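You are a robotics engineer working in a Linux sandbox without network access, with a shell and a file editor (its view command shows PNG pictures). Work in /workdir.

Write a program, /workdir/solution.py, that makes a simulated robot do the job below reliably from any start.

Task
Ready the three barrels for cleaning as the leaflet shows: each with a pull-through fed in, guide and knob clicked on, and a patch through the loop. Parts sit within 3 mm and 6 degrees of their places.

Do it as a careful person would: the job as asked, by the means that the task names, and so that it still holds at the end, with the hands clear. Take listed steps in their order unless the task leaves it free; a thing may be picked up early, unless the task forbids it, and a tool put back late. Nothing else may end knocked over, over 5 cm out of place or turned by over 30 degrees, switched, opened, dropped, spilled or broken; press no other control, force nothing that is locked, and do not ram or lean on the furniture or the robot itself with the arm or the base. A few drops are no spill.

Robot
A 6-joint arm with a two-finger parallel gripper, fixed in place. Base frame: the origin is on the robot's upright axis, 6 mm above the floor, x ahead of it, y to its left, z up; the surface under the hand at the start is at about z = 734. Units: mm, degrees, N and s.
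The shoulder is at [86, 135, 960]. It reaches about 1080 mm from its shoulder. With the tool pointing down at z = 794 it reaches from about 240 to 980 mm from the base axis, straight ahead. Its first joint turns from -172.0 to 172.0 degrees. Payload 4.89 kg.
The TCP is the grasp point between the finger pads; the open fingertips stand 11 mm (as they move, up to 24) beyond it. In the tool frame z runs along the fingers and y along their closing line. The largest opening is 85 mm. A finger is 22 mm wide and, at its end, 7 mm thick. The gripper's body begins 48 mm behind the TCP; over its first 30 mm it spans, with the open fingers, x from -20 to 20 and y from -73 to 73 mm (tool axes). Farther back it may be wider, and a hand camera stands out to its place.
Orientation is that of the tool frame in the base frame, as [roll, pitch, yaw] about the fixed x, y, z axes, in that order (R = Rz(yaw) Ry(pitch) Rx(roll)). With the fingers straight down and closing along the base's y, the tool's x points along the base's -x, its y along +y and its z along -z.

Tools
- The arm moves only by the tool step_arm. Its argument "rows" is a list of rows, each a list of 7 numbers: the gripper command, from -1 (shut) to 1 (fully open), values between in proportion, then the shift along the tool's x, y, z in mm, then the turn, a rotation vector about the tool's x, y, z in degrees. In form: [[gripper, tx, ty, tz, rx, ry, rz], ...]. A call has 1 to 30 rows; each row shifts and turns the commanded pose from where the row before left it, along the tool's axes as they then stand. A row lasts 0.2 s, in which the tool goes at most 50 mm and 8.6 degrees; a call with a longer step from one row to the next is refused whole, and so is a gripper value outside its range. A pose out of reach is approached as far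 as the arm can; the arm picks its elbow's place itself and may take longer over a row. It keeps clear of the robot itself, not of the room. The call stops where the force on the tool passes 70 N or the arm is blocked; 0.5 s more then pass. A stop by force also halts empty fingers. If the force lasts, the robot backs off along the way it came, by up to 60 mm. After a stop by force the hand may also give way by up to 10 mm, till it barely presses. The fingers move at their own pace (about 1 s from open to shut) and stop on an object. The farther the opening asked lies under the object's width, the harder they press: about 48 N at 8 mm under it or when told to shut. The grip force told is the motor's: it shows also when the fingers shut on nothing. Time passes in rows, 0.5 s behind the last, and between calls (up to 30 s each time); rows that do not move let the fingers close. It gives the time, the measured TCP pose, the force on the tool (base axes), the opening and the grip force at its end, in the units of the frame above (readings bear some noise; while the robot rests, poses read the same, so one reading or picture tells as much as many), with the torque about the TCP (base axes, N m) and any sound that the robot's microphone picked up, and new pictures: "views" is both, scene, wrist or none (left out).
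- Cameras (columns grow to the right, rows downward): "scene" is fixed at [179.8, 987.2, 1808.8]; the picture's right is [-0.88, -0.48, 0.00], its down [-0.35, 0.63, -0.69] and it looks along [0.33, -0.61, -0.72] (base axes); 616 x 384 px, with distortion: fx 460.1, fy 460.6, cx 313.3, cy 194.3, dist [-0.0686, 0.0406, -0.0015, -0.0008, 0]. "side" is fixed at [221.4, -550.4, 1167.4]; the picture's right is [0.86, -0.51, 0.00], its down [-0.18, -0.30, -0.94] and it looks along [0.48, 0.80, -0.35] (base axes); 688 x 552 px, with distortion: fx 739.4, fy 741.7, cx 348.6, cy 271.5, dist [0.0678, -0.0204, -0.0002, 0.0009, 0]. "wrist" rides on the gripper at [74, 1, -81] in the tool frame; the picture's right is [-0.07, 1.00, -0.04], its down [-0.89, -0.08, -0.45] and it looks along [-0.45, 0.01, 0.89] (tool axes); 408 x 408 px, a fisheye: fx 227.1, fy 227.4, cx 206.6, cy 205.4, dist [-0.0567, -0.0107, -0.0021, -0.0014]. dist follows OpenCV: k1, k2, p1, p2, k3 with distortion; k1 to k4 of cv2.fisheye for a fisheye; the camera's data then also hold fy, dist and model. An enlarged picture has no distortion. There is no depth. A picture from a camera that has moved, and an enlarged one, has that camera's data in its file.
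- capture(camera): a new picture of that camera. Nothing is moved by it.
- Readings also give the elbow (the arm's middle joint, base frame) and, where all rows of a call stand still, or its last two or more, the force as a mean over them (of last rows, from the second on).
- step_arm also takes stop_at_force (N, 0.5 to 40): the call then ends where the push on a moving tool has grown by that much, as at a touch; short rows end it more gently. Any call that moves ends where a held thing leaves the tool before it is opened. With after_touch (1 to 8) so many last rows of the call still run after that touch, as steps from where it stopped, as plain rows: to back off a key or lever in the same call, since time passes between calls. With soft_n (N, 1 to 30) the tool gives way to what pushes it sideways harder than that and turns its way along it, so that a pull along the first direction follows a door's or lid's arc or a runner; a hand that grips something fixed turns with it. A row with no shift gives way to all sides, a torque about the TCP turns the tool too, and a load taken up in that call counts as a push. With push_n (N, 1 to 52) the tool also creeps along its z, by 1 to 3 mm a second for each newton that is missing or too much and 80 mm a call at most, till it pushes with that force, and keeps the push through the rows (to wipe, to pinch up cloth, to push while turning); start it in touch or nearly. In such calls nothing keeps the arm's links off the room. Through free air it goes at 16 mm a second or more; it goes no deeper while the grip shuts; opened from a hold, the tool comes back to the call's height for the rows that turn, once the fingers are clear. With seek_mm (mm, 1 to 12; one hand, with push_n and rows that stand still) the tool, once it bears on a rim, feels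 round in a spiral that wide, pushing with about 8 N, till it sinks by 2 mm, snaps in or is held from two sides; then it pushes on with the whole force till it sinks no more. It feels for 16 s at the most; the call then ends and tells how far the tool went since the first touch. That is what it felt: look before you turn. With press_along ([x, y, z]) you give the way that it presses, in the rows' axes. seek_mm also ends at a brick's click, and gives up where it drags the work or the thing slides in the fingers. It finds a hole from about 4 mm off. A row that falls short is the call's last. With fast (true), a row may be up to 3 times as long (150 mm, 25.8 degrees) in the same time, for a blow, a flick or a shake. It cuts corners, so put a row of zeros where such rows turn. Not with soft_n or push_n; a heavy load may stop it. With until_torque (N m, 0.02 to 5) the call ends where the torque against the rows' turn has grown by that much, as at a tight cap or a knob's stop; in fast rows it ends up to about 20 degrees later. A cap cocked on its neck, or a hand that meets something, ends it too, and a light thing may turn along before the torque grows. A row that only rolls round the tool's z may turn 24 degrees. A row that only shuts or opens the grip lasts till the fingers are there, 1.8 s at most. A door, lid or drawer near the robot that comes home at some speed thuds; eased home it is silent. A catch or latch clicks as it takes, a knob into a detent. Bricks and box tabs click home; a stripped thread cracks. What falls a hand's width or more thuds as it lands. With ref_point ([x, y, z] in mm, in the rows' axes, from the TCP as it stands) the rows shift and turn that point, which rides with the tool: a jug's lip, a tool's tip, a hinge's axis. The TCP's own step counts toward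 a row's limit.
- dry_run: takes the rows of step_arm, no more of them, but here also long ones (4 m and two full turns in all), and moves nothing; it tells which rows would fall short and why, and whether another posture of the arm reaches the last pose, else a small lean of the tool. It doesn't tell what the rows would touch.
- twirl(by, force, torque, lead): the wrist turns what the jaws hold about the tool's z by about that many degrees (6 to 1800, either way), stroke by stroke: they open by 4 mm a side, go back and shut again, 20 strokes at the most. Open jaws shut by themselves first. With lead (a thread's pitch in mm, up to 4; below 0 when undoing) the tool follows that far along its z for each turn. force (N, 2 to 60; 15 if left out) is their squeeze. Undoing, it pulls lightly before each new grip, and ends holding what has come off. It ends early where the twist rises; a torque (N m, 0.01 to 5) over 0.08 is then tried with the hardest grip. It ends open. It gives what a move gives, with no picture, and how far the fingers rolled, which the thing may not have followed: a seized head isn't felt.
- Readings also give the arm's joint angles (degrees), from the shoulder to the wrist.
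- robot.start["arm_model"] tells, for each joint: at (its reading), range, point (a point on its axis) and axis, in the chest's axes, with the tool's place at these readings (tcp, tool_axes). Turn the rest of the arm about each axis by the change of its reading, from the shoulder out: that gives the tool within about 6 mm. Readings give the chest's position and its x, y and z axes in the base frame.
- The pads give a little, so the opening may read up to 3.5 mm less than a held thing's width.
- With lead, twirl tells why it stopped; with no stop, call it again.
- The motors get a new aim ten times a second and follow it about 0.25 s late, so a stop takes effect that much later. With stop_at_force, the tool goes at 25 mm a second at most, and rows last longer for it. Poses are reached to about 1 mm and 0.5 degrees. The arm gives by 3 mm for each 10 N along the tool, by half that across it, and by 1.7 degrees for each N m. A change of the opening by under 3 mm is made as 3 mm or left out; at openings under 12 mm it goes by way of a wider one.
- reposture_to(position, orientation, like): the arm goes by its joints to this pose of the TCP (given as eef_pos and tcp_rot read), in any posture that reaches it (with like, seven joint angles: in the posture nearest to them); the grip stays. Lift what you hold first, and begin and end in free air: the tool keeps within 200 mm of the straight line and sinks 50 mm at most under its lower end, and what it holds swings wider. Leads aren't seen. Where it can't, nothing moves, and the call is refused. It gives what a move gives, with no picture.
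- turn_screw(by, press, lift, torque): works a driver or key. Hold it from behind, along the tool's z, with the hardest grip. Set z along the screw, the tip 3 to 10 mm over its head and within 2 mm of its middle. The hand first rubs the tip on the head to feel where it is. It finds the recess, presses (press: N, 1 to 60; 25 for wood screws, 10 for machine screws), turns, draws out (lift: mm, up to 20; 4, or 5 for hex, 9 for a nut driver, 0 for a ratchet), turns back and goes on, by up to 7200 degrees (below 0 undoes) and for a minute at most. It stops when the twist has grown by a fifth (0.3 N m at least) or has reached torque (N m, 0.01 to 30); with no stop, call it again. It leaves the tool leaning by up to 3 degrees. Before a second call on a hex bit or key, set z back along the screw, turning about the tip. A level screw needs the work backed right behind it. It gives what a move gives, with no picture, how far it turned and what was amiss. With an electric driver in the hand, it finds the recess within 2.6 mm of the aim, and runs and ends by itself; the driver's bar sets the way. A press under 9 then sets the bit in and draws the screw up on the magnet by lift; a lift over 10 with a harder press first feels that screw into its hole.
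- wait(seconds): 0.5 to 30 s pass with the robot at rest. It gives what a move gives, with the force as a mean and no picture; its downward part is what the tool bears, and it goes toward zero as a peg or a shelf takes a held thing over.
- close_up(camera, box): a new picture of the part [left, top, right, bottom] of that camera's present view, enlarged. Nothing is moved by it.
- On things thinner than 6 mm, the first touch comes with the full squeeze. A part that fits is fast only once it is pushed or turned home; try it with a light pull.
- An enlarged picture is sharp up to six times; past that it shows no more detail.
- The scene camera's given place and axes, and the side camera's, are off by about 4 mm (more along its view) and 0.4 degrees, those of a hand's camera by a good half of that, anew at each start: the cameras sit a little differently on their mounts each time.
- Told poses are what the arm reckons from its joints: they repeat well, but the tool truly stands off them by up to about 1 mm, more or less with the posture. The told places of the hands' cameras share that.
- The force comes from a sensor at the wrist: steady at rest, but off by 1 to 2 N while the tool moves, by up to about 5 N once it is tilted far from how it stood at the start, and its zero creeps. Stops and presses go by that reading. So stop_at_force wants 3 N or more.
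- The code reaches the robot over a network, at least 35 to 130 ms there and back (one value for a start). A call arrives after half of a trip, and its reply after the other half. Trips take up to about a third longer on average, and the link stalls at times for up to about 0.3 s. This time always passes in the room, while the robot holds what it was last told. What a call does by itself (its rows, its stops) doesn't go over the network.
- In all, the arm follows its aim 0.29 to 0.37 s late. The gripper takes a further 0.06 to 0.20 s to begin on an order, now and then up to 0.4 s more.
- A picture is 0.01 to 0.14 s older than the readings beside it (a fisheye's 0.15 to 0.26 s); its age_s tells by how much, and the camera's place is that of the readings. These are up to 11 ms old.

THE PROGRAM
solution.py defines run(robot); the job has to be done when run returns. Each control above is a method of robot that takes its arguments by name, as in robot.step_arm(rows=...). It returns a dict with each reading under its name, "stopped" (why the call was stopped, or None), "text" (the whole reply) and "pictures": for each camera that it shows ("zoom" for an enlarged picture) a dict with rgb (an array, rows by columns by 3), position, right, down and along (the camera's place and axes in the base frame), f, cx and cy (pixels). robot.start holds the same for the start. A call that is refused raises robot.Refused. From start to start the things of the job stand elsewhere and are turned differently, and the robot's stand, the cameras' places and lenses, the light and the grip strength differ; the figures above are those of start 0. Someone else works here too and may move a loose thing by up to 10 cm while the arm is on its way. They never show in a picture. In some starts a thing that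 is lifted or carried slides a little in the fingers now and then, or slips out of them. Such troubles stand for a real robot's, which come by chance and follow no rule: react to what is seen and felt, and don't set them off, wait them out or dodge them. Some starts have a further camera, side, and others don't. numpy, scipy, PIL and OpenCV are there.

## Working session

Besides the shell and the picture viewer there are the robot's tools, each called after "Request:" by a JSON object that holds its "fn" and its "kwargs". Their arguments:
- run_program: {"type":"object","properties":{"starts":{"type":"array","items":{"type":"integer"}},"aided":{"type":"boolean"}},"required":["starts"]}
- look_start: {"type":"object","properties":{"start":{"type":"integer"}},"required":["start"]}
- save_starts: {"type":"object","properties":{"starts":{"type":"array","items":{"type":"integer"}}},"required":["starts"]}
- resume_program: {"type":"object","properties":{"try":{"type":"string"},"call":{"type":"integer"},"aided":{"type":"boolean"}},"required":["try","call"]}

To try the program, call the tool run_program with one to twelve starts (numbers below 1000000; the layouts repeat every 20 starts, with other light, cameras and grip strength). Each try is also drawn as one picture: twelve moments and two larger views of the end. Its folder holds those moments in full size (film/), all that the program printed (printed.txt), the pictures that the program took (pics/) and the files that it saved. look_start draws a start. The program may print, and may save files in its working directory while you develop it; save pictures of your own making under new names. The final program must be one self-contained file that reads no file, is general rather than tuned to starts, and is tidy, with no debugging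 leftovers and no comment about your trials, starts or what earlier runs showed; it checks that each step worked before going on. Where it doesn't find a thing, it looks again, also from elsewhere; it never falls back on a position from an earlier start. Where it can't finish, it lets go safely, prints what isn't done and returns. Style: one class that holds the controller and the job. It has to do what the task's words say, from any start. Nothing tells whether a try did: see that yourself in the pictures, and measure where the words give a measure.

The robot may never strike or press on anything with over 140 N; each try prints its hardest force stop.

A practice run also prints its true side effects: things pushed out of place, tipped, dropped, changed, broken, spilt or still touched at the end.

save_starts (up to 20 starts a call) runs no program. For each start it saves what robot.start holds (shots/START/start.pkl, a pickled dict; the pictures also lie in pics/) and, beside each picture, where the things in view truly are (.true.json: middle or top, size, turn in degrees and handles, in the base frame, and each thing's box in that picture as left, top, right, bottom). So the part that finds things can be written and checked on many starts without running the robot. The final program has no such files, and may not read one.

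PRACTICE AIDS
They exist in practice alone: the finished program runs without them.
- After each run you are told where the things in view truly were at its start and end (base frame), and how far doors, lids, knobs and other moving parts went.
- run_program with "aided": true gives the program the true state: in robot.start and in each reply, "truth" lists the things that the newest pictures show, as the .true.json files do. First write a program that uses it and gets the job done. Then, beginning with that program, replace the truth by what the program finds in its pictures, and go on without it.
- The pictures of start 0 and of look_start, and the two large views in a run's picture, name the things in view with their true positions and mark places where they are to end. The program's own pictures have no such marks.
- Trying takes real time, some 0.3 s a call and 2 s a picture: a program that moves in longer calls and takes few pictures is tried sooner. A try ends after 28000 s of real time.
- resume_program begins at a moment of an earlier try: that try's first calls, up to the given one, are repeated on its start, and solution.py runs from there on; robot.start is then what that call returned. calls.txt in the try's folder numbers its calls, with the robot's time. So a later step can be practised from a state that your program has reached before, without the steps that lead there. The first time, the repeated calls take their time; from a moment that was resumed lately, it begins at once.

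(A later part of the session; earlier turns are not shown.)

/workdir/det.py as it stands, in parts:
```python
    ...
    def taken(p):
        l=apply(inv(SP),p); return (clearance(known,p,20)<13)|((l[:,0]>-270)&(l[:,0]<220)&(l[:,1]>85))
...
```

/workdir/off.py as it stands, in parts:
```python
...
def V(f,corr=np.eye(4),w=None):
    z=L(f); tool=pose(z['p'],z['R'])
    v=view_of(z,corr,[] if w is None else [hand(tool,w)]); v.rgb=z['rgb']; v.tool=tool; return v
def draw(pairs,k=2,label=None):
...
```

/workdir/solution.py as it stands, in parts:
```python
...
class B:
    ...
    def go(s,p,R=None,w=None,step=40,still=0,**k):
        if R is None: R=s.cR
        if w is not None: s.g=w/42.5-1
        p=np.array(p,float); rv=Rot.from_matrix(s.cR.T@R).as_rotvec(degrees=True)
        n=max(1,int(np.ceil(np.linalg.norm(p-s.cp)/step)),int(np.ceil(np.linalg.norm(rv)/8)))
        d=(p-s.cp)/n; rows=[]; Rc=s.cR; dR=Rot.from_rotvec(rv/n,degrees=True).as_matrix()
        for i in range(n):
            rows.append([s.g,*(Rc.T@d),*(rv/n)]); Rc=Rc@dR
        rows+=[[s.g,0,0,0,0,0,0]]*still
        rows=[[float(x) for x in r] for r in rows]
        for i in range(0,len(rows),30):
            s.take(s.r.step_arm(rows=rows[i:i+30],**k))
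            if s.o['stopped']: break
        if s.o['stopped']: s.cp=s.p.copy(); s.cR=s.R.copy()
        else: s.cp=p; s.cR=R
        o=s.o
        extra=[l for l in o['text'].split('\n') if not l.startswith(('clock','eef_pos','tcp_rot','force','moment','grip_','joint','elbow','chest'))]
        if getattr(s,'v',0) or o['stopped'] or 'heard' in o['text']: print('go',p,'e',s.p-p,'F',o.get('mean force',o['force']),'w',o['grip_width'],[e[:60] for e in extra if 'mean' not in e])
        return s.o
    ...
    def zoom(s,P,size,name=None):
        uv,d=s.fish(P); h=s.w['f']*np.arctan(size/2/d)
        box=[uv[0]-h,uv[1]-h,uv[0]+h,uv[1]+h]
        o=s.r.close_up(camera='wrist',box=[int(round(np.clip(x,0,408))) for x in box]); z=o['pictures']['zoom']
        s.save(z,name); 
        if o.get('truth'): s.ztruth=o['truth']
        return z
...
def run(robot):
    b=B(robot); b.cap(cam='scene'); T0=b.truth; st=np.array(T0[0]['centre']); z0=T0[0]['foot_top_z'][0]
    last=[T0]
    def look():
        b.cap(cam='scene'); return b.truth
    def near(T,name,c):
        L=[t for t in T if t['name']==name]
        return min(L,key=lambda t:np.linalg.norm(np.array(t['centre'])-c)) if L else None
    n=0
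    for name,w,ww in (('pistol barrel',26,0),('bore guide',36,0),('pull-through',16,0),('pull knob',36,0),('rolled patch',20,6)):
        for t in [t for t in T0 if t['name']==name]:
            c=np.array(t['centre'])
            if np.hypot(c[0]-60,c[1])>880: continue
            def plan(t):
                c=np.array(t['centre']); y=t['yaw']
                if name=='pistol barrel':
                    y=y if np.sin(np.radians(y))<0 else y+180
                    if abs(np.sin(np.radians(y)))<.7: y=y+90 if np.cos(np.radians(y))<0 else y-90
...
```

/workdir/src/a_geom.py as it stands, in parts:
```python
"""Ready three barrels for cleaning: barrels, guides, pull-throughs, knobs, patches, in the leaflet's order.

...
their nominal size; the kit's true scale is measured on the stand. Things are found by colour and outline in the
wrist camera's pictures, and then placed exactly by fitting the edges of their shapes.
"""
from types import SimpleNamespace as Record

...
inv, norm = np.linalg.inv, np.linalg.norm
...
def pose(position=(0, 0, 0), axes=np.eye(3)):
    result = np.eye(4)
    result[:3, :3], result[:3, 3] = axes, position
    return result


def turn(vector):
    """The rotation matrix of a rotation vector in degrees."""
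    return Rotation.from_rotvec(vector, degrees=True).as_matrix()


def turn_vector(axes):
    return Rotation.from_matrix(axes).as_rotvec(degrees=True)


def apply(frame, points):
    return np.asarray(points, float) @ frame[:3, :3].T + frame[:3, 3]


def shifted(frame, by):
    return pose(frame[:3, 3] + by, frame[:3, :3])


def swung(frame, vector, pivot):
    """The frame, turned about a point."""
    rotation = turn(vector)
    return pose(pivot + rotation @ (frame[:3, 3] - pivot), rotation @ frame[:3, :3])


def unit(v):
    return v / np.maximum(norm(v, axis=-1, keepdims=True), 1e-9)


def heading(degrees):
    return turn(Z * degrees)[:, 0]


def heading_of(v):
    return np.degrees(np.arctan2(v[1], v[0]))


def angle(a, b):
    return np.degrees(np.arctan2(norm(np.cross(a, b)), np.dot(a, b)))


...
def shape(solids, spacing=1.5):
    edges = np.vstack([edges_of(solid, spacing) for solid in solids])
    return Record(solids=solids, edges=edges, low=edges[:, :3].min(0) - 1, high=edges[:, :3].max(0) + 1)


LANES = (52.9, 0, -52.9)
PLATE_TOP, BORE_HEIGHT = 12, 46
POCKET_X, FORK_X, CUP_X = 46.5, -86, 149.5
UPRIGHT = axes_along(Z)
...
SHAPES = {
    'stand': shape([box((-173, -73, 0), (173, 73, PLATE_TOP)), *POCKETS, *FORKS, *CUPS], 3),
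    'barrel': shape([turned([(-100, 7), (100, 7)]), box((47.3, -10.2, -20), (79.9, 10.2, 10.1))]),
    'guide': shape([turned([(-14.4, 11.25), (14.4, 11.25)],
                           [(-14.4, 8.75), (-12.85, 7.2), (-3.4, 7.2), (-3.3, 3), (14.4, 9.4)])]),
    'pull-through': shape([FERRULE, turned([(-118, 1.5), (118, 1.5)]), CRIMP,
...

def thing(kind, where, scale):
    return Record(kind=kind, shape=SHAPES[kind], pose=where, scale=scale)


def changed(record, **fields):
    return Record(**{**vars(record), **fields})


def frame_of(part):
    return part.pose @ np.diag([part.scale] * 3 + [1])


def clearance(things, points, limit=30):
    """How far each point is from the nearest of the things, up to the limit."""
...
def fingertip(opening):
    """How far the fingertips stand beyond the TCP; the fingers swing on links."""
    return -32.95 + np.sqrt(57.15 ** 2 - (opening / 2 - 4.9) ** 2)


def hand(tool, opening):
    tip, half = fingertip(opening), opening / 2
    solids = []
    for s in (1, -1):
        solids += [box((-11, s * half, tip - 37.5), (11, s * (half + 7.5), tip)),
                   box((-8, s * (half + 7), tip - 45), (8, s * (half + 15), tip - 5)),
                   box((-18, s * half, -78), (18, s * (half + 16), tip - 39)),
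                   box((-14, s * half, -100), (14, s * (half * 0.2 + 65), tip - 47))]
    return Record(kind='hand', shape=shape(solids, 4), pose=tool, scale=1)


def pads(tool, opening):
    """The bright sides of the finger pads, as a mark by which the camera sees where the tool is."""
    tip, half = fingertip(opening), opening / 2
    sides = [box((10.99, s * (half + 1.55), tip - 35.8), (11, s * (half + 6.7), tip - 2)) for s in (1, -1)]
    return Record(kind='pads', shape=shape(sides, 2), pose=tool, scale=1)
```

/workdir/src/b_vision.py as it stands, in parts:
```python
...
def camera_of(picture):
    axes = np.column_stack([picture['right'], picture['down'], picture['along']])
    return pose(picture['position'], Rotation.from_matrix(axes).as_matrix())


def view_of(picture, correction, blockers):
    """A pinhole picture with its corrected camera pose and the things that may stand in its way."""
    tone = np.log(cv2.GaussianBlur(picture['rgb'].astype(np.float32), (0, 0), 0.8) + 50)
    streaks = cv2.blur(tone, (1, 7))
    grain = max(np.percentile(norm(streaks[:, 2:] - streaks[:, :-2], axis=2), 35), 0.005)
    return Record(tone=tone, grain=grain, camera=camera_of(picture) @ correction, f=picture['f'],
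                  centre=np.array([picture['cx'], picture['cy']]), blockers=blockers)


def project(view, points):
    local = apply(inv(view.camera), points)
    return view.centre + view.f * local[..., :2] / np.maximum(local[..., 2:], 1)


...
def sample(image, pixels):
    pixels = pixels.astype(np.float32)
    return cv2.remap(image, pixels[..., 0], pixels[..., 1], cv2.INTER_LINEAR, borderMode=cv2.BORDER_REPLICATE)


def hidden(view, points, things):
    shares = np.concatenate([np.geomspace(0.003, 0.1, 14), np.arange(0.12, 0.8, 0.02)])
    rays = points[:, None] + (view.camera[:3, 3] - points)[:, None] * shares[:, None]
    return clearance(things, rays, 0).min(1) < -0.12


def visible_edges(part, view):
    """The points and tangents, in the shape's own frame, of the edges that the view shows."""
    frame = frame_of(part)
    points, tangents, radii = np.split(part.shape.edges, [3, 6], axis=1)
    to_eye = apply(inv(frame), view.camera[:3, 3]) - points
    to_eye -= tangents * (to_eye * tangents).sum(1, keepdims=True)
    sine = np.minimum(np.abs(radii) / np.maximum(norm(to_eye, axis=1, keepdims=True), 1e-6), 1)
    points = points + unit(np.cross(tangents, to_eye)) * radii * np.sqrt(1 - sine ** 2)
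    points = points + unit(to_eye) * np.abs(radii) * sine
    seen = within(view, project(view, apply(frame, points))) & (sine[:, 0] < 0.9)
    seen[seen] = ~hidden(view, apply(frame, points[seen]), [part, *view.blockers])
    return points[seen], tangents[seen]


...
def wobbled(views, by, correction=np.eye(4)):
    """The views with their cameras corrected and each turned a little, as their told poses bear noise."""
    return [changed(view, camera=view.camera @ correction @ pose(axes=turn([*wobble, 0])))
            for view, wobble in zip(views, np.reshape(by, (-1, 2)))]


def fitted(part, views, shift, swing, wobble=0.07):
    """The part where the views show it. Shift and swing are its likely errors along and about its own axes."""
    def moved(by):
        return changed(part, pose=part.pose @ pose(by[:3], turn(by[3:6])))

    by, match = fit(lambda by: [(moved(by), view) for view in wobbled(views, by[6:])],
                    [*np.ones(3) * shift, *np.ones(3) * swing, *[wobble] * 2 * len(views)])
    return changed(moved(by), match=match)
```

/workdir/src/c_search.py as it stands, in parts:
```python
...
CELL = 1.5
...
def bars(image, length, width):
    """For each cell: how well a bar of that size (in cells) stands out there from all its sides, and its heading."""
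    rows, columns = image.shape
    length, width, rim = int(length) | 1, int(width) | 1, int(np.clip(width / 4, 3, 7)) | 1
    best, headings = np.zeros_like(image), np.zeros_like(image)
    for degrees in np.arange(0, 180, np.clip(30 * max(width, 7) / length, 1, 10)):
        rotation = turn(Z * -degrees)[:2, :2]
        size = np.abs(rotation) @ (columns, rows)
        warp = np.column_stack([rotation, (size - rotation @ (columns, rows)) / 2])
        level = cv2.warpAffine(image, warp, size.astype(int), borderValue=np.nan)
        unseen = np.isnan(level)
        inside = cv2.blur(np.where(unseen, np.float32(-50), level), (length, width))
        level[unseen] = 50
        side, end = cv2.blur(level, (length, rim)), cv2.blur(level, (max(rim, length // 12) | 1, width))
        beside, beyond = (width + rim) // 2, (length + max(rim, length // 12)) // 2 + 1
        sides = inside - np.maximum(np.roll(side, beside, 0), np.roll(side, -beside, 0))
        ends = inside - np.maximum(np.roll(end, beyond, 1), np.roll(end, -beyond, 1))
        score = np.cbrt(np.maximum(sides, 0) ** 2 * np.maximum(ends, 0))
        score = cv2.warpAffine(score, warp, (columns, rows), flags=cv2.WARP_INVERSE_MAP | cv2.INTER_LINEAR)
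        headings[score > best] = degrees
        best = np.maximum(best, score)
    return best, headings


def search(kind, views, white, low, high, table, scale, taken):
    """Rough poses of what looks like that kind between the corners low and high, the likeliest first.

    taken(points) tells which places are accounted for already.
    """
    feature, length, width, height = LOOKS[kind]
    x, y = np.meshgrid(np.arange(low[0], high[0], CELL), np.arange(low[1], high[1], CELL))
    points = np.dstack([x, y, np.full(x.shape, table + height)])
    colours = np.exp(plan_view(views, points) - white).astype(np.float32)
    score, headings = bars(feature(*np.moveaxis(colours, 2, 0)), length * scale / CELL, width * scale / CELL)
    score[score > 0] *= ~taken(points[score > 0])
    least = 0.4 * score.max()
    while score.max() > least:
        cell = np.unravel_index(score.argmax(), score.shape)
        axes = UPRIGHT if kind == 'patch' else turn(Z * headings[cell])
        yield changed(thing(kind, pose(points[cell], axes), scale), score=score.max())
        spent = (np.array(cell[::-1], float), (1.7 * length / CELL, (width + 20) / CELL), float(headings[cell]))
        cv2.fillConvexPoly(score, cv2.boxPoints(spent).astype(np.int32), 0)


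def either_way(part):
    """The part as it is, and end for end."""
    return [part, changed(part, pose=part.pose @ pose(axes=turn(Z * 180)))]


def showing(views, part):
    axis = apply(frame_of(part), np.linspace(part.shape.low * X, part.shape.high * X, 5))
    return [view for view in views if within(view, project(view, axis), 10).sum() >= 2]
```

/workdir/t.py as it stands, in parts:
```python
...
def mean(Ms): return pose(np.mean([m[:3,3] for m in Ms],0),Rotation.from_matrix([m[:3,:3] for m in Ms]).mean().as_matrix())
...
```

```bash
cd /workdir && python3 - <<'EOF'
s=open('src/b_vision.py').read()
s=s.replace('''def view_of(picture, correction, blockers):
    """A pinhole picture with its corrected camera pose and the things that may stand in its way."""''','''def view_of(picture, camera, blockers):
    """A pinhole picture with its camera's pose and the things that may stand in its way."""''').replace("camera=camera_of(picture) @ correction,","camera=camera,")
open('src/b_vision.py','w').write(s)
s=open('off.py').read().replace("view_of(z,corr,","view_of(z,camera_of(z)@corr,").replace("[abc]_","[a-e]_"); open('off.py','w').write(s)
s=open('src/c_search.py').read().replace("(width + 20) / CELL","(width + 12) / CELL").replace("0.4 * score.max()","0.3 * score.max()"); open('src/c_search.py','w').write(s)
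EOF
cat > src/d_arm.py <<'EOF'


# ---------------------------------------------------------------- the arm and its grasps

SHOULDER = np.array([60, 0, 960])
DOWN = np.diag([1.0, -1, -1])


def arm_state(tool):
    """How far the arm is stretched at that tool pose, and the angles of its first and last joint."""
    wrist = tool[:3, 3] - 242 * tool[:3, 2] - SHOULDER
    swivel = heading_of(wrist) - np.degrees(np.arcsin(134 / max(norm(wrist[:2]), 134)))
    bend = unit(np.cross(heading(swivel + 90), tool[:3, 2]))
    forearm = wrist + 100 * bend
    roll = np.degrees(np.arctan2(np.cross(bend, tool[:3, 0]) @ tool[:3, 2], bend @ tool[:3, 0]))
    return Record(stretch=np.hypot(forearm @ heading(swivel), forearm[2]), swivel=swivel, roll=roll)


def reachable(tool):
    state = arm_state(tool)
    return 250 < state.stretch < 803 and abs(state.roll) < 167


def within_reach(tool, pivot):
    """The pose, leant towards the robot and twisted about the pivot as little as it takes to reach it."""
    across = unit(np.cross(pivot - SHOULDER, Z))
    for lean in range(0, 50, 3):
        for twist in (0, 16, -16):
            candidate = swung(swung(tool, Z * twist, pivot), across * lean, pivot)
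            if reachable(candidate):
                return candidate
    raise Mishap('a place is out of reach')


def lean_and_yaw(tool):
    lean = unit(np.cross(tool[:3, 2], Z)) * angle(-Z, tool[:3, 2])
    return lean, heading_of(turn(-lean) @ tool[:3, 0])


def path(start, goal, step):
    """Poses along the straight way to the goal, turning the way round that the wrist allows."""
    (lean, yaw), (end_lean, end_yaw) = lean_and_yaw(start), lean_and_yaw(goal)
    before, after = arm_state(start), arm_state(goal)
    by_joints = after.swivel - after.roll - before.swivel + before.roll
    sweep = by_joints + (end_yaw - yaw - by_joints + 180) % 360 - 180
    way = goal[:3, 3] - start[:3, 3]
    count = int(max(norm(way) / step, (abs(sweep) + norm(end_lean - lean)) / 8)) + 1
    return [pose(start[:3, 3] + t * way, turn(lean + t * (end_lean - lean)) @ turn(Z * (yaw + t * sweep)) @ DOWN)
            for t in np.arange(1, count + 1) / count]


def rolled(frame, degrees):
    return frame @ pose(axes=turn(X * degrees))


def tilt_of(tools):
    return np.degrees(np.arccos(np.clip(-tools[..., 2, 2], -1, 1)))


def points_of(part):
    return apply(frame_of(part), part.shape.edges[:, :3])


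ROLLS = np.array([rolled(np.eye(4), degrees) for degrees in range(0, 360, 4)])
PITCHES = (0, 10, -10, 20, -20, 35, -35, 45, -45, 55, -55, 80, -80, 90, -90)
EOF
cat > src/e_job.py <<'EOF'


# ---------------------------------------------------------------- the job

# For each part, in the leaflet's order: where along its axis it is gripped, its width there, the opening that holds
# it, its place in its lane, and the likely errors (shift, swing) of a rough pose from the search.
PARTS = {
    'barrel': Record(grip=25, width=14, squeeze=0, place=pose((-17.1, 0, BORE_HEIGHT)),
                     doubt=((5, 1.5, 2), (1.5, 0.5, 1.5))),
    'guide': Record(grip=1, width=22.5, squeeze=0, place=pose((86.3, 0, BORE_HEIGHT)), doubt=(2.5, (0, 1, 8))),
    'pull-through': Record(grip=-35, width=3, squeeze=0, place=pose((-9.5, 0, BORE_HEIGHT - 1.2)),
                           doubt=((5, 1, 1.5), (20, 0.2, 0.6))),
    'knob': Record(grip=0, width=22.5, squeeze=0, place=pose((-150, 0, BORE_HEIGHT - 1.2)), doubt=(2.5, (0, 1, 8))),
    'patch': Record(grip=17, width=9, squeeze=5.5, place=pose((CUP_X, 0, 46), UPRIGHT), doubt=(3, (0, 2, 2))),
}
ROUGH_TABLE = 734
WORK_LOW, WORK_HIGH = (400, -330), (1060, 760)
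GOOD_MATCH = 0.52


class Mishap(Exception):
    """A step went wrong; a new attempt may mend it."""


class Job:
    def __init__(self, robot):
        self.robot = robot
        self.read(robot.start)
        self.opening = 85
        self.lens = robot.start['pictures']['wrist']
        self.mount = inv(self.tool) @ camera_of(self.lens)
        self.stand = None
        self.white = np.zeros(3)
        self.loose = []
        self.placed = {}
        self.held = None
        self.snapped = False

    # ------------------------------------------------------------ what is known

    @property
    def scale(self):
        return self.stand.scale

    @property
    def table(self):
        return self.stand.pose[2, 3] if self.stand else ROUGH_TABLE

    def on_stand(self, *point):
        return apply(frame_of(self.stand), point)

    def carried(self, tool):
        return changed(self.held, pose=tool @ self.held.in_hand)

    def things(self):
        return ([self.stand] if self.stand else []) + self.loose + list(self.placed.values())

    def goal(self, kind, lane):
        """A part's place. What lines up with a bore follows the barrel, which has some play in the stand."""
        def nominal(name):
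            place = PARTS[name].place
            return self.stand.pose @ pose((place[:3, 3] + Y * lane) * self.scale, place[:3, :3])

        if kind in ('barrel', 'patch'):
            return nominal(kind)
        return self.placed['barrel', lane].pose @ inv(nominal('barrel')) @ nominal(kind)

    def at_goal(self, part, lane):
        goal = self.goal(part.kind, lane)
        return norm(part.pose[:3, 3] - goal[:3, 3]) < 2.8 and angle(part.pose[:3, 0], goal[:3, 0]) < 5

    # ------------------------------------------------------------ moving

    def read(self, reply):
        self.tool = pose(reply['eef_pos'], Rotation.from_euler('xyz', reply['tcp_rot'], degrees=True).as_matrix())
        self.width = reply['grip_width']
        self.force = np.array(reply.get('mean force', reply['force']))

    def move(self, *goals, step=40, rest=0, touch=None):
        """Through the goals, from the measured pose. Tells whether a touch of that many newtons ended it early."""
        poses = [self.tool]
        for goal in goals:
            poses += path(poses[-1], goal, step)
        poses += poses[-1:] * rest
        steps = [inv(before) @ after for before, after in zip(poses, poses[1:])]
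        rows = np.array([[self.opening / 42.5 - 1, *by[:3, 3], *turn_vector(by[:3, :3])] for by in steps]).tolist()
        for first in range(0, len(rows), 30):
            reply = self.robot.step_arm(rows=rows[first:first + 30], **({'stop_at_force': touch} if touch else {}))
            self.read(reply)
            self.snapped |= any(sound in reply['text'] for sound in ('snap', 'click'))
            if reply['stopped']:
                if touch and 'force' in reply['stopped']:
                    return True
                raise Mishap(reply['stopped'])
        return False

    def settle(self, goal):
        """To the goal, making up for what the joints' friction leaves undone."""
        for _ in range(3):
            self.move(goal, step=15, rest=1)
            if norm(self.tool[:3, 3] - goal[:3, 3]) < 0.5:
                break

    def set_fingers(self, opening):
        self.opening = opening
        self.move(rest=3)

    def lifted(self, tool):
        """The pose, raised so far that the hand and what it holds pass over everything."""
        moving = [hand(tool, self.opening)] + ([self.carried(tool)] if self.held else [])
        lowest = min(points_of(part)[:, 2].min() for part in moving)
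        highest = max([points_of(other)[:, 2].max() for other in self.things()] + [self.table + 65])
        return shifted(tool, Z * max(highest + 14 - lowest, 0))

    def travel(self, goal, opening=None):
        """Up, across, and to the goal or to the lowest safe place over it."""
        up = self.lifted(self.tool)
        if up[2, 3] > self.tool[2, 3] + 3:
            self.move(up, step=25)
        if opening is not None:
            self.opening = opening
        self.move(self.lifted(goal), rest=2 if self.held or abs(self.width - self.opening) < 3 else 5)

    # ------------------------------------------------------------ seeing

    def look(self, centre, size):
        """An enlarged picture of about that many millimetres around a point."""
        lens, camera = self.lens, self.tool @ self.mount
        local = apply(inv(camera), centre)
        off_axis = np.radians(angle(local, Z))
        radius = lens['f'] * off_axis * np.polyval([*lens['dist'][::-1], 1], off_axis ** 2)
        half = int(np.clip(lens['f'] * np.arctan(size / 2 / norm(local)), 30, 100))
        middle = (lens['cx'], lens['cy']) + radius * unit(local[:2])
        column, row = np.clip(middle, half, np.array(lens['rgb'].shape[1::-1]) - half).astype(int).tolist()
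        reply = self.robot.close_up(camera='wrist', box=[column - half, row - half, column + half, row + half])
        self.read(reply)
        blockers = [hand(self.tool, self.width), *self.things()] + ([self.carried(self.tool)] if self.held else [])
        return view_of(reply['pictures']['zoom'], self.tool @ self.mount, blockers)

    def look_along(self, part):
        """Enlarged pictures of those stretches of a part that are before the camera."""
        low, high = part.shape.low[0], part.shape.high[0]
        count = int((high - low) / 110) + 1
        centres = apply(frame_of(part), np.outer(low + (np.arange(count) + 0.5) * (high - low) / count, X))
        return [self.look(centre, (high - low) / count + 30) for centre in centres
                if angle(apply(inv(self.tool @ self.mount), centre), Z) < 44]

    def face(self, point, azimuth, tilt, distance):
        """Bring the camera to look at a point from that side, tilted so far from overhead."""
        axes = turn(Z * azimuth) @ DOWN
        eye = point + distance * turn(Z * azimuth) @ turn(Y * tilt) @ Z
        self.travel(within_reach(pose(eye - axes @ self.mount[:3, 3], axes), point), None if self.held else 85)

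    def overview(self, x, y):
        point = np.array([x, y, self.table])
        self.face(point, 180, 7, 420)
        return self.look(point, 380)

    def survey(self, attempt):
        """Pictures of the whole work area, each attempt from other places."""
        shift = (0, 50, -50)[attempt % 3]
        across = np.array([-120, 100, 320, 540]) + shift
        return [self.overview(x, y) for x, row in ((620 + shift, across), (850 + shift, across[::-1])) for y in row]

    def find_stand(self):
        for attempt in range(3):
            views = self.survey(attempt)
            for rough in search('stand', views, self.white, WORK_LOW, WORK_HIGH, self.table, 1, 3):
                rough.pose = shifted(rough.pose, -Z * PLATE_TOP)
                stand = best_fit([changed(way, scale=scale) for way in either_way(rough) for scale in (0.93, 1.03)],
                                 showing(views, rough), 6, (0, 0, 3), 0.04)
                if stand.match > GOOD_MATCH:
                    self.stand = stand
                    return views
        raise Mishap('the stand is not to be seen')

    def calibrate(self):
        """Measure how the camera sits on the hand, the stand's place and scale, and the colour of the light."""
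        views, yaw = [], heading_of(self.stand.pose[:3, 0])
        inward = yaw + 90 * np.sign((SHOULDER - self.stand.pose[:3, 3]) @ self.stand.pose[:3, 1])
        for x, azimuth in ((95, yaw), (-20, inward), (95, yaw + 180)):
            self.face(self.on_stand(x, 0, 25), azimuth, 20, 210)
            views.append(self.look(self.on_stand(x, 0, 25), 170))

        def stand_at(by):
            return changed(self.stand, pose=self.stand.pose @ pose(by[:3], turn(Z * by[3])), scale=self.scale + by[4])

        def mount_at(by):
            return pose(self.mount[:3, 3] + (by[5], by[6], 0), self.mount[:3, :3] @ turn(by[7:10]))

        by, match = fit(lambda by: [(stand_at(by), view)
                                    for view in wobbled(views, by[10:], inv(self.mount) @ mount_at(by))],
                        [3, 3, 4, 0.7, 0.012, 3, 3, 0.3, 0.3, 0.3, *[0.04] * 6])
        self.stand, self.mount = stand_at(by), mount_at(by)
        self.set_fingers(30)
        view = changed(self.look(apply(self.tool, (11, 0, 6)), 65), blockers=[])
        marks = fitted(pads(self.tool, self.width), [view], (0.2, 0.3, 4), 0)
        if min(match, marks.match) < GOOD_MATCH:
            raise Mishap('the camera could not be calibrated')
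        depth = (inv(self.tool) @ marks.pose)[2, 3]
        self.mount, self.stand.pose = shifted(self.mount, -Z * depth), shifted(self.stand.pose, Z * depth)
        view = self.look(self.on_stand(POCKET_X, 0, 36), 150)
        rims = [self.on_stand(POCKET_X + x, lane + y, 36) for lane in LANES for x in range(-18, 19, 3) for y in (-13, 13)]
        grey = np.median(sample(view.tone, project(view, [rims]))[0], axis=0)
        self.white = grey - grey.mean()

    def accounted_for(self, points):
        """Which points lie in a known thing or on the leaflet behind the stand."""
        local = apply(inv(self.stand.pose), points)
        behind = local[:, 1] * np.sign((self.stand.pose[:3, 3] - SHOULDER) @ self.stand.pose[:3, 1])
        return ((clearance(self.things()[1:], points) < 8) | (clearance([self.stand], points) < 4)
                | ((np.abs(local[:, 0]) < 240) & (behind > 100)))

    def take_stock(self, kind, views, low=WORK_LOW, high=WORK_HIGH):
        """Add the parts of that kind which the views show to the loose ones, till all three are known."""
        found = []
        missing = len(LANES) - sum(other.kind == kind for other in self.things())
        for rough in search(kind, views, self.white, low, high, self.table, self.scale, 10, self.accounted_for):
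            if sum(part.match > 0.7 for part in found) >= missing:
                break
            ways = either_way(rough) if kind in ('barrel', 'pull-through', 'knob') else [rough]
            part = best_fit(ways, showing(views, rough), *PARTS[kind].doubt)
            twins = [other for other in found if norm((other.pose - part.pose)[:2, 3]) < 14]
            if part.match > max([GOOD_MATCH] + [twin.match for twin in twins]):
                found = [other for other in found if other not in twins] + [part]
        self.loose += sorted(found, key=lambda part: -part.match * part.score ** 0.5)[:missing]

    def inspect(self, part):
        """The part as measured from two sides, or None if it is not there."""
        middle = part.pose[:3, 3]
        if part.kind in ('guide', 'knob'):
            ways, tilt, azimuths = either_way(part), 34, heading_of(part.pose[:3, 0]) + np.array([0, 180])
        else:
            ways, tilt, azimuths = [part], 26, heading_of(SHOULDER - middle) + np.array([-50, 50])
        views = []
        for azimuth in sorted(azimuths, key=lambda azimuth: angle(heading(azimuth), self.tool[:3, 0])):
            self.face(middle, azimuth, tilt, 230)
            views += self.look_along(part)
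        part = best_fit(ways, views, 2.5, PARTS[part.kind].doubt[1])
        return changed(part, views=views) if part.match > GOOD_MATCH else None

    def find(self, kind):
        """A loose part of that kind, freshly measured. What is not where it was is looked for nearby, then all over."""
        surveys = 0
        for _ in range(10):
            known = [part for part in self.loose if part.kind == kind]
            if known:
                expected = min(known, key=lambda part: norm(part.pose[:3, 3] - SHOULDER))
                self.loose = [part for part in self.loose if part is not expected]
                part = self.inspect(expected)
                if part:
                    return part
                near = expected.pose[:2, 3]
                self.take_stock(kind, [self.overview(*near)], near - 250, near + 250)
            elif surveys < 3:
                self.take_stock(kind, self.survey(surveys))
                surveys += 1
        raise Mishap(f'no {kind} is to be seen')

    def check_lane(self, lane, x, axes):
        """Look at a lane from just over its point x, with the tool's axes as they will stand there."""
        point = self.on_stand(x, lane, 35)
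        self.travel(within_reach(pose(point - axes @ (45, 0, 95), axes), point))
        view = self.look(self.on_stand(x, lane / 2, 30), 140)
        self.move_stand(fitted(self.stand, [view], (1, 1, 0.7), (0, 0, 0.3)))
        if self.stand.match < GOOD_MATCH:
            raise Mishap('the stand has moved')
        if ('barrel', lane) in self.placed:
            barrel = changed(self.placed['barrel', lane], pose=self.goal('barrel', lane))
            self.placed['barrel', lane] = fitted(barrel, [view], (0.4, 0.4, 0.2), (0, 0.05, 0.15), wobble=0)

    def move_stand(self, stand):
        for part in self.placed.values():
            part.pose = stand.pose @ inv(self.stand.pose) @ part.pose
        self.stand = stand

    def see_held(self, in_hand, shift, swing):
        """Where the camera sees the held part in the tool's frame. The pads leave it free in their plane only."""
        views = self.look_along(changed(self.held, pose=self.tool @ in_hand))
        grip = apply(in_hand, X * PARTS[self.held.kind].grip * self.scale)

        def slid(by):
            return rolled(shifted(swung(in_hand, by[3:6], grip), by[:3]), by[6])

        by, match = fit(lambda by: [(changed(self.held, pose=self.tool @ slid(by)), view) for view in views],
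                        [shift, 0.4, shift, 0.7, swing, 0.7, swing * (self.held.kind == 'barrel')])
        if match < 0.4:
            raise Mishap(f'the {self.held.kind} is not in the fingers')
        return slid(by)

    def check_held(self):
        """Follow any slide of the held part since it was last seen, and tell how far an end of it went."""
        seen = self.see_held(self.held.seen, 2.5, 4)
        before = points_of(self.carried(self.tool))
        self.held.in_hand, self.held.seen = seen @ inv(self.held.seen) @ self.held.in_hand, seen
        return norm(points_of(self.carried(self.tool)) - before, axis=1).max()

    # ------------------------------------------------------------ handling

    def room(self, tool, opening):
        """How much room the hand has at that pose; below zero if it can't get there and away."""
        if not all(reachable(shifted(tool, by)) for by in (0 * Z, 70 * Z, 20 * tool[:3, 0], -20 * tool[:3, 0])):
            return -1
        return clearance(self.things(), points_of(hand(tool, opening)), 10).min()

    def tool_for(self, kind, goal, in_hand, room=0):
        """The most upright tool pose that brings a part, held so, to its goal; round parts may roll."""
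        tools = goal @ (ROLLS[:1] if kind == 'barrel' else ROLLS) @ inv(in_hand)
        cost = tilt_of(tools) - tools[:, :3, 0] @ self.tool[:3, 0]
        for tool in tools[np.argsort(cost)]:
            if tilt_of(tool) < 60 and self.room(tool, PARTS[kind].width + 10) >= room:
                return tool
        return None

    def plan_grasp(self, part, goal):
        """The tool pose, as upright as reach and neighbours allow, to take the part and put it at its goal."""
        spec, lowest = PARTS[part.kind], points_of(part)[:, 2].min()
        floor = self.table + (11 if lowest > self.table + 5 else 1)
        options = []
        for side in (0, 180) if part.kind in ('guide', 'knob', 'patch') else (0,) if part.kind == 'barrel' else (180,):
            for pitch in PITCHES:
                grasps = ROLLS @ pose(X * spec.grip * self.scale, turn(Y * pitch) @ turn(Z * side) @ DOWN)
                tools, placing = part.pose @ grasps, tilt_of(goal @ grasps)
                costs = tilt_of(tools) + (placing if part.kind == 'barrel' else placing.min())
                options += zip(costs - tools[:, :3, 0] @ self.tool[:3, 0], tools)
        options = sorted((option for option in options if tilt_of(option[1]) < 60), key=lambda option: option[0])
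        best = None
        for cost, tool in options:
            if best and cost > best[0]:
                break
            tool = tool @ pose(Z * (6 - fingertip(spec.width)))
            depth = min(points_of(hand(tool, spec.width + gap))[:, 2].min() for gap in (0, 12))
            back = max(floor - depth, 0) / -tool[2, 2]
            tool = tool @ pose(-Z * back)
            along = abs(tool[:3, 2] @ part.pose[:3, 0])
            if (6 - back) * np.sqrt(max(1 - along ** 2, 0)) + 11 * along < 0.5:
                continue
            room = self.room(tool, spec.width + 12)
            cost += 4 * back + 4 * max(6 - room, 0)
            if room > 0.5 and not (best and cost > best[0]):
                if self.tool_for(part.kind, goal, inv(tool) @ part.pose, 1) is not None:
                    best = cost, tool
        if best is None:
            raise Mishap(f'the {part.kind} lies where it cannot be gripped')
        return best[1]

    def pick(self, part, goal):
        """Take the part, with a last look from just over it, and lift it."""
        spec = PARTS[part.kind]
        try:
            tool = self.plan_grasp(part, goal)
            grasp = inv(part.pose) @ tool
            self.travel(tool @ pose(-Z * 65), spec.width + 12)
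            views = self.look_along(part)
            if fitted(part, views, 1, (2, 0.5, 0.5)).match < GOOD_MATCH - 0.1:
                raise Mishap(f'the {part.kind} has moved')
            part = fitted(part, views + part.views, 0.7, (part.kind == 'barrel', 0.3, 0.5))
            tool = part.pose @ grasp
            if self.move(tool @ pose(-Z * 40), tool, step=8, touch=8):
                raise Mishap(f'the fingers met something on the way to the {part.kind}')
            self.settle(tool)
            self.set_fingers(spec.squeeze)
            if not -3.5 < self.width - spec.width * self.scale < 2 or self.width < spec.squeeze + 0.8:
                raise Mishap(f'the fingers missed the {part.kind}')
        except Mishap:
            self.loose.append(part)
            raise
        self.held = changed(part, in_hand=centred(inv(self.tool) @ part.pose, spec.grip * self.scale))
        self.held.seen = self.see_held(self.held.in_hand, 1, 1.5)
        self.move(shifted(self.tool, Z * 25), step=8)

    def release(self):
        """Open the fingers a little, and draw them off the part."""
        part, self.held = self.carried(self.tool), None
        self.set_fingers(PARTS[part.kind].width + 10)
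        self.move(self.tool @ pose(-Z * 30), step=15)
        return part

    def aim(self, goal):
        """The tool pose that brings the held part to the goal."""
        tool = self.tool_for(self.held.kind, goal, self.held.in_hand)
        if tool is None:
            raise Mishap(f'the {self.held.kind} cannot be put in place as it is held')
        return tool

    def lower(self, goal, over=22):
        """Lower the held part to its goal. Tells whether it got there; if not, it is raised again."""
        self.travel(self.aim(goal))
        self.check_held()
        self.move(shifted(self.aim(goal), Z * over), step=8, rest=2, touch=6)
        self.check_held()
        tool = self.aim(goal)
        self.settle(shifted(tool, Z * (over - 4)))
        if not self.move(shifted(tool, Z * 2), step=3, touch=6):
            self.move(shifted(self.tool, Z * (tool[2, 3] - self.tool[2, 3])), step=1, rest=2, touch=6)
        self.check_held()
        if self.carried(self.tool).pose[2, 3] < goal[2, 3] + 3:
            return True
        self.move(shifted(self.tool, Z * over), step=8)
        return False

    def line_up(self, goal, offset):
        """Bring the held part to stand so far along its axis from the goal, and give the tool pose for the goal."""
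        way = goal[:3, 0] * offset
        self.travel(shifted(self.aim(goal), way))
        self.check_held()
        if self.move(shifted(self.aim(goal), way + 4 * unit(way)), step=8, rest=2, touch=6):
            raise Mishap(f'the {self.held.kind} met something on the way down')
        self.check_held()
        tool = self.aim(goal)
        self.settle(shifted(tool, way))
        return tool

    # ------------------------------------------------------------ the leaflet's steps

    def seat_barrel(self, lane):
        self.check_lane(lane, POCKET_X, self.aim(self.goal('barrel', lane))[:3, :3])
        return self.lower(self.goal('barrel', lane))

    def click_guide(self, lane):
        self.check_lane(lane, 80, self.aim(self.goal('guide', lane))[:3, :3])
        goal = self.goal('guide', lane)
        tool, inward = self.line_up(goal, 15), -goal[:3, 0]
        self.snapped = False
        for force, beyond in ((6, 1.5), (12, 3), (20, 5)):
            self.move(shifted(tool, inward * beyond), step=1.5, touch=force)
            if self.snapped:
                self.move(tool, step=1.5)
                return True
        self.move(shifted(tool, -inward * 18), step=5)
        return False

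    def first_stroke(self, lane):
        """How far a pull-through goes in before the fingers come to the guide."""
        spec = PARTS['pull-through']
        return self.goal('pull-through', lane) @ pose(X * ((FUNNEL_X - spec.place[0, 3] - spec.grip) * self.scale + 17))

    def feed_pull_through(self, lane):
        self.check_lane(lane, 90, self.aim(self.first_stroke(lane))[:3, :3])
        goal, stage = self.goal('pull-through', lane), self.first_stroke(lane)
        outward, funnel = goal[:3, 0], self.on_stand(FUNNEL_X, lane, BORE_HEIGHT)
        depth = (funnel - apply(stage, -X * 138 * self.scale)) @ outward
        tool = self.line_up(stage, depth + 4)
        start = self.tool
        if self.move(tool, step=5, touch=6):
            self.move(start, step=10)
            return False
        left = (self.carried(self.tool).pose[:3, 3] - goal[:3, 3]) @ outward
        for stroke in [left / 3] * 3:
            self.set_fingers(13)
            front = self.tool
            self.move(shifted(front, outward * stroke), step=20)
            self.held.in_hand = inv(self.tool) @ front @ self.held.in_hand
            self.set_fingers(0)
            self.move(tool, step=5, touch=6)
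        return True

    def click_knob(self, lane):
        self.check_lane(lane, -110, self.aim(self.goal('knob', lane))[:3, :3])
        goal, rod = self.goal('knob', lane), self.placed['pull-through', lane]
        inward = goal[:3, 0]
        rod_ahead = (rod.pose[:3, 3] - self.goal('pull-through', lane)[:3, 3]) @ inward
        tool = self.line_up(goal, rod_ahead - 19)
        self.snapped = False
        self.move(shifted(tool, inward * 4 * self.scale), step=2, rest=3)
        rest = self.force
        self.move(shifted(self.tool, -Z * 3), step=1, rest=3)
        pressed = self.force - rest
        self.move(shifted(self.tool, inward * 10), step=1, rest=3)
        print('knob', pressed, self.force - rest, self.snapped)
        self.move(shifted(self.tool, Z * 3), step=1)
        self.settle(tool)
        return self.snapped

    def insert_patch(self, lane):
        self.check_lane(lane, CUP_X - 20, self.aim(self.goal('patch', lane))[:3, :3])
        return self.lower(self.goal('patch', lane), 36)

    def install(self, kind, lane):
        """Fetch a part and put it in place, with new attempts where that fails."""
        step = {'barrel': self.seat_barrel, 'guide': self.click_guide, 'pull-through': self.feed_pull_through,
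                'knob': self.click_knob, 'patch': self.insert_patch}[kind]
        self.pick(self.find(kind), self.first_stroke(lane) if kind == 'pull-through' else self.goal(kind, lane))
        if not step(lane):
            raise Mishap(f'the {kind} did not go home')
        part = self.inspect(self.release())
        if not (part and self.at_goal(part, lane)):
            print(f'the {kind} is not at its place')
        self.placed[kind, lane] = part

    def run(self):
        views = self.find_stand()
        told = self.mount
        self.calibrate()
        views = [changed(view, camera=view.camera @ inv(told) @ self.mount) for view in views]
        for kind in PARTS:
            self.take_stock(kind, views)
        for kind in PARTS:
            for lane in sorted(LANES, key=lambda lane: -norm(self.on_stand(0, lane, 0) - SHOULDER)):
                self.install(kind, lane)


def run(robot):
    Job(robot).run()
EOF
python3 - <<'EOF'
s=open('/workdir/src/b_vision.py').read()
s=s[:s.index("def fitted(")]+'''def fitted(part, views, shift, swing, growth=0, wobble=0.06):
    """The part where the views show it, given its likely errors along and about its own axes and in its scale."""
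    def moved(by):
        return changed(part, pose=part.pose @ pose(by[:3], turn(by[3:6])), scale=part.scale + by[6])

    by, match = fit(lambda by: [(moved(by), view) for view in wobbled(views, by[7:])],
                    [*np.ones(3) * shift, *np.ones(3) * swing, growth, *[wobble] * 2 * len(views)])
    return changed(moved(by), match=match)


def best_fit(guesses, views, *doubt):
    return max((fitted(guess, views, *doubt) for guess in guesses), key=lambda part: part.match)
'''
s=s.replace("""    seen[seen] = ~hidden(view, apply(frame, points[seen]), [part, *view.blockers])
""","""    blockers = [part] + [other for other in view.blockers if other.name is not part.name]
    seen[seen] = ~hidden(view, apply(frame, points[seen]), blockers)
""")
open('/workdir/src/b_vision.py','w').write(s)
s=open('/workdir/src/a_geom.py').read()
s=s.replace('''def thing(kind, where, scale):
    return Record(kind=kind, shape=SHAPES[kind], pose=where, scale=scale)''','''def thing(kind, where, scale=1, form=None):
    """A shape at a pose. Its name stays with every changed copy of it."""
    return Record(name=object(), kind=kind, shape=form or SHAPES[kind], pose=where, scale=scale)''')
s=s.replace('''def hand(tool, opening):
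    tip, half''','''@cache
def hand_shape(opening):
    tip, half''').replace("""    return Record(kind='hand', shape=shape(solids, 4), pose=tool, scale=1)
""","""    return shape(solids, 4)


def hand(tool, opening):
    return thing('hand', tool, form=hand_shape(round(opening)))
""").replace("Record(kind='pads', shape=shape(sides, 2), pose=tool, scale=1)","thing('pads', tool, form=shape(sides, 2))")
s=s.replace("from types import","from functools import cache\nfrom types import").replace("POCKET_X, FORK_X, CUP_X = 46.5, -86, 149.5","POCKET_X, FORK_X, CUP_X, FUNNEL_X = 46.5, -86, 149.5, 100.7")
open('/workdir/src/a_geom.py','w').write(s)
s=open('/workdir/src/c_search.py').read()
s=s.replace("table, scale, taken):","table, scale, count, taken=None):").replace("    score[score > 0] *= ~taken(points[score > 0])\n","    if taken:\n        score[score > 0] *= ~taken(points[score > 0])\n")
s=s.replace("    while score.max() > least:\n","    for _ in range(count):\n        if score.max() <= least:\n            return\n").replace("np.clip(30 * max(width, 7) / length, 1, 10)","min(30 * np.clip(width, 7, 35) / length, 10)")
open('/workdir/src/c_search.py','w').write(s)
s=open('/workdir/src/d_arm.py').read()
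s=s.replace('''ROLLS = ''','''def centred(in_hand, grip):
    """A part's pose in the tool's frame once the pads have closed on the point grip of its axis."""
    axis, point = in_hand[:3, 0], apply(in_hand, X * grip)
    return shifted(swung(in_hand, np.degrees(np.cross(axis, unit(axis * (1, 0, 1)))), point), -Y * point[1])


ROLLS = ''')
open('/workdir/src/d_arm.py','w').write(s)
s=open('/workdir/src/e_job.py').read()
s=s.replace("""            twins = [other for other in found if norm((other.pose - part.pose)[:2, 3]) < 14]
            if part.match > max([GOOD_MATCH] + [twin.match for twin in twins]):
                found = [other for other in found if other not in twins] + [part]
""","""            twins = {other.name: other.match for other in found if norm((other.pose - part.pose)[:2, 3]) < 14}
            if part.match > max([GOOD_MATCH, *twins.values()]):
                found = [other for other in found if other.name not in twins] + [part]
""")
open('/workdir/src/e_job.py','w').write(s)
EOF
cat > dev.py <<'EOF'


# ================================================================ development harness
import pickle, time, traceback, os
np.set_printoptions(precision=1, suppress=True, linewidth=200)
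NAMES={'stand':'cleaning stand','barrel':'pistol barrel','pull-through':'pull-through','guide':'bore guide','knob':'pull knob','patch':'rolled patch'}
LOG=open('log.txt','w'); DEV=Record(calls=0,pics=0,truth=None,n=0,clock=0,fits=[])
def log(*a):
    print('%3d %4.0f'%(DEV.calls,DEV.clock),*a,file=LOG,flush=True)
class Spy:
    def __init__(s,r): s.r=r; s.start=r.start; s.Refused=r.Refused
    def __getattr__(s,n):
        def f(**k):
            o=getattr(s.r,n)(**k); DEV.calls+=1; DEV.clock=o.get('clock',0); DEV.last=o
            if o.get('truth'): DEV.truth=o['truth']
            if n=='close_up': DEV.pics+=1
            if o.get('stopped'): log('   STOP',o['stopped'][:150],o['force'])
            for l in o['text'].split('\n'):
                if 'heard' in l or 'short' in l: log('   ',l[:150],o['force'])
            return o
        return f
_view_of=view_of
def view_of(picture,camera,blockers):
    v=_view_of(picture,camera,blockers); v.rgb=picture['rgb']; return v
_fit=fit
def fit(sightings,spread):
    q,m=_fit(sightings,spread); DEV.fits.append((m,sightings(q))); return q,m
def sheet(name,pairs):
    ims=[]
    for part,v in pairs:
        im=v.rgb.copy(); p,t=visible_edges(part,v)
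        for u in np.rint(project(v,apply(frame_of(part),p))).astype(int): im[u[1],u[0]]=(255,0,255)
        ims.append(cv2.resize(im,(408,408)))
    DEV.n+=1; f='d%03d_%s'%(DEV.n,name)
    if ims: cv2.imwrite(f+'.png',np.hstack(ims)[...,::-1])
    lite=lambda t:(t.kind,t.pose,t.scale)
    pickle.dump([(lite(p),dict(rgb=cv2.imencode('.png',v.rgb)[1],f=v.f,cx=v.centre[0],cy=v.centre[1]),v.camera,[lite(b)+(2*b.shape.solids[0].frame[1,3]-7.5,) for b in v.blockers if b.name is not p.name]) for p,v in pairs],open(f+'.pkl','wb'))
    return f
def err(p):
    T=[t for t in DEV.truth or [] if t['name']==NAMES[p.kind]]
    if not T: return ''
    c=apply(frame_of(p),{'barrel':(0,0,-5),'pull-through':(18,0,0),'stand':(0,0,24.5)}.get(p.kind,(0,0,0)))
    return 'err %s'%min((c-t['centre'] for t in T),key=norm)
def short(P): return '%s %s'%(P[:3,3],turn_vector(P[:3,:3]))
class Dev(Job):
    def find_stand(s):
        r=super().find_stand(); log('stand',short(s.stand.pose),'%.3f %.2f'%(s.stand.scale,s.stand.match)); return r
    def calibrate(s):
        DEV.fits=[]; m=s.mount
        try: super().calibrate()
        finally: log('calib',short(s.stand.pose),'%.3f'%s.scale,['%.2f'%f[0] for f in DEV.fits],short(inv(m)@s.mount),err(s.stand),sheet('cal',sum((f[1] for f in DEV.fits),[])))
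    def take_stock(s,kind,*a,**k):
        super().take_stock(kind,*a,**k); log('stock',kind,*['%s %.2f'%(p.pose[:3,3],p.match) for p in s.loose if p.kind==kind])
    def inspect(s,part,*a,**k):
        DEV.fits=[]; r=super().inspect(part,*a,**k); m,pr=max(DEV.fits,key=lambda f:f[0]); p=pr[0][0] if pr else part
        log('inspect',part.kind,p.pose[:3,3],['%.2f'%f[0] for f in DEV.fits],'by',short(inv(part.pose)@p.pose),err(p),sheet('ins',pr)); return r
    def check_lane(s,lane,*a):
        DEV.fits=[]; P=s.stand.pose
        try: super().check_lane(lane,*a)
        finally:
            if DEV.fits: log(' lane',['%.2f'%f[0] for f in DEV.fits],short(inv(P)@s.stand.pose),*(['barrel',short(inv(s.goal('barrel',lane))@s.placed['barrel',lane].pose)] if ('barrel',lane) in s.placed else []),sheet('lane',sum((f[1] for f in DEV.fits[-2:]),[])))
    def see_held(s,in_hand,*a):
        DEV.fits=[]; r=in_hand
        try: r=super().see_held(in_hand,*a); return r
        finally: log(' held','%.2f'%DEV.fits[-1][0],'w',s.width,(r-in_hand)[:3,3],turn_vector(r[:3,:3]@in_hand[:3,:3].T),err(s.carried(s.tool)),sheet('held',DEV.fits[-1][1]))
    def plan_grasp(s,part,goal):
        t=time.process_time(); r=super().plan_grasp(part,goal); log(' grasp',(inv(r)@part.pose)[:3,3],'tilt %.0f roll %.0f stretch %.0f room %.1f  %.1fs'%(tilt_of(r),arm_state(r).roll,arm_state(r).stretch,s.room(r,PARTS[part.kind].width+12),time.process_time()-t)); return r
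    def at_goal(s,part,lane):
        r=super().at_goal(part,lane); log('AT',part.kind,lane,short(inv(s.goal(part.kind,lane))@part.pose),r); return r
    def install(s,kind,lane):
        log('=====',kind,lane)
        lite=lambda t:(t.kind,t.pose,t.scale)
        pickle.dump(dict(mount=s.mount,white=s.white,opening=s.opening,lens=s.lens,stand=lite(s.stand),loose=[lite(p) for p in s.loose],placed={k:lite(p) for k,p in s.placed.items()}),open('state%d.pkl'%DEV.calls,'wb'))
        return super().install(kind,lane)
def run(robot):
    t=time.time()
    try: Dev(Spy(robot)).run()
    except Exception as e: log(traceback.format_exc()); print('EXC',repr(e))
    print('calls',DEV.calls,'pics',DEV.pics,'real %.0f cpu %.0f'%(time.time()-t,time.process_time()))
EOF
cat > mk.sh <<'EOF'
#!/bin/bash
cd /workdir; if [ "$1" = clean ]; then cat src/[a-e]_*.py > solution.py; else cat src/[a-e]_*.py dev.py "$@" > solution.py; fi; python3 -m py_compile solution.py && wc -l solution.py
EOF
chmod +x mk.sh; ./mk.sh; df -h /workdir | tail -1
```

```text
1103 solution.py
/dev/vda        252G  2.1G   80G   3% /
```

Request:
{"fn": "run_program", "kwargs": {"starts": [3], "aided": true}}

```text
start 3: the program ran to its end; ended at 4 s after 2 calls; force stops 0; side effects: none; picture: runs/018_start3/film.png
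truly, at the start (base frame, mm): cleaning stand middle [792.0, 230.0, 766.0], turned -79.0 degrees; pistol barrel middle [688.0, 510.0, 764.0], turned -76.0 degrees; pull-through middle [606.0, 156.0, 765.0], turned 2.0 degrees; rolled patch middle [697.0, -60.0, 775.0], turned 39.0 degrees; pistol barrel middle [735.0, 522.0, 764.0], turned -76.0 degrees; pull-through middle [635.0, 157.0, 765.0], turned 2.0 degrees; rolled patch middle [698.0, -84.0, 775.0], turned 176.0 degrees; pistol barrel middle [783.0, 533.0, 764.0], turned -76.0 degrees; pull-through middle [663.0, 158.0, 765.0], turned 2.0 degrees; rolled patch middle [695.0, -141.0, 775.0], turned -44.0 degrees; bore guide middle [813.0, -119.0, 761.0], turned 83.0 degrees; pull knob middle [611.0, 551.0, 762.0], turned -177.0 degrees; bore guide middle [866.0, -105.0, 760.0], turned -81.0 degrees; pull knob middle [614.0, 488.0, 762.0], turned -177.0 degrees; bore guide middle [920.0, -97.0, 760.0], turned -81.0 degrees; pull knob middle [617.0, 426.0, 762.0], turned -177.0 degrees
truly, at the end (base frame, mm): cleaning stand middle [792.0, 230.0, 766.0], turned -79.0 degrees; pistol barrel middle [688.0, 510.0, 764.0], turned -76.0 degrees; pull-through middle [606.0, 156.0, 765.0], turned 2.0 degrees; rolled patch middle [697.0, -60.0, 775.0], turned 39.0 degrees; pistol barrel middle [735.0, 522.0, 764.0], turned -76.0 degrees; pull-through middle [635.0, 157.0, 765.0], turned 2.0 degrees; rolled patch middle [698.0, -84.0, 775.0], turned 176.0 degrees; pistol barrel middle [783.0, 533.0, 764.0], turned -76.0 degrees; pull-through middle [663.0, 158.0, 765.0], turned 2.0 degrees; rolled patch middle [695.0, -141.0, 775.0], turned -44.0 degrees; bore guide middle [813.0, -119.0, 761.0], turned 83.0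 degrees; pull knob middle [611.0, 551.0, 762.0], turned -177.0 degrees; bore guide middle [866.0, -105.0, 760.0], turned -81.0 degrees; pull knob middle [614.0, 488.0, 762.0], turned -177.0 degrees; bore guide middle [920.0, -97.0, 760.0], turned -81.0 degrees; pull knob middle [617.0, 426.0, 762.0], turned -177.0 degrees
EXC KeyError('eef_pos')
calls 2 pics 1 real 2 cpu 0
```

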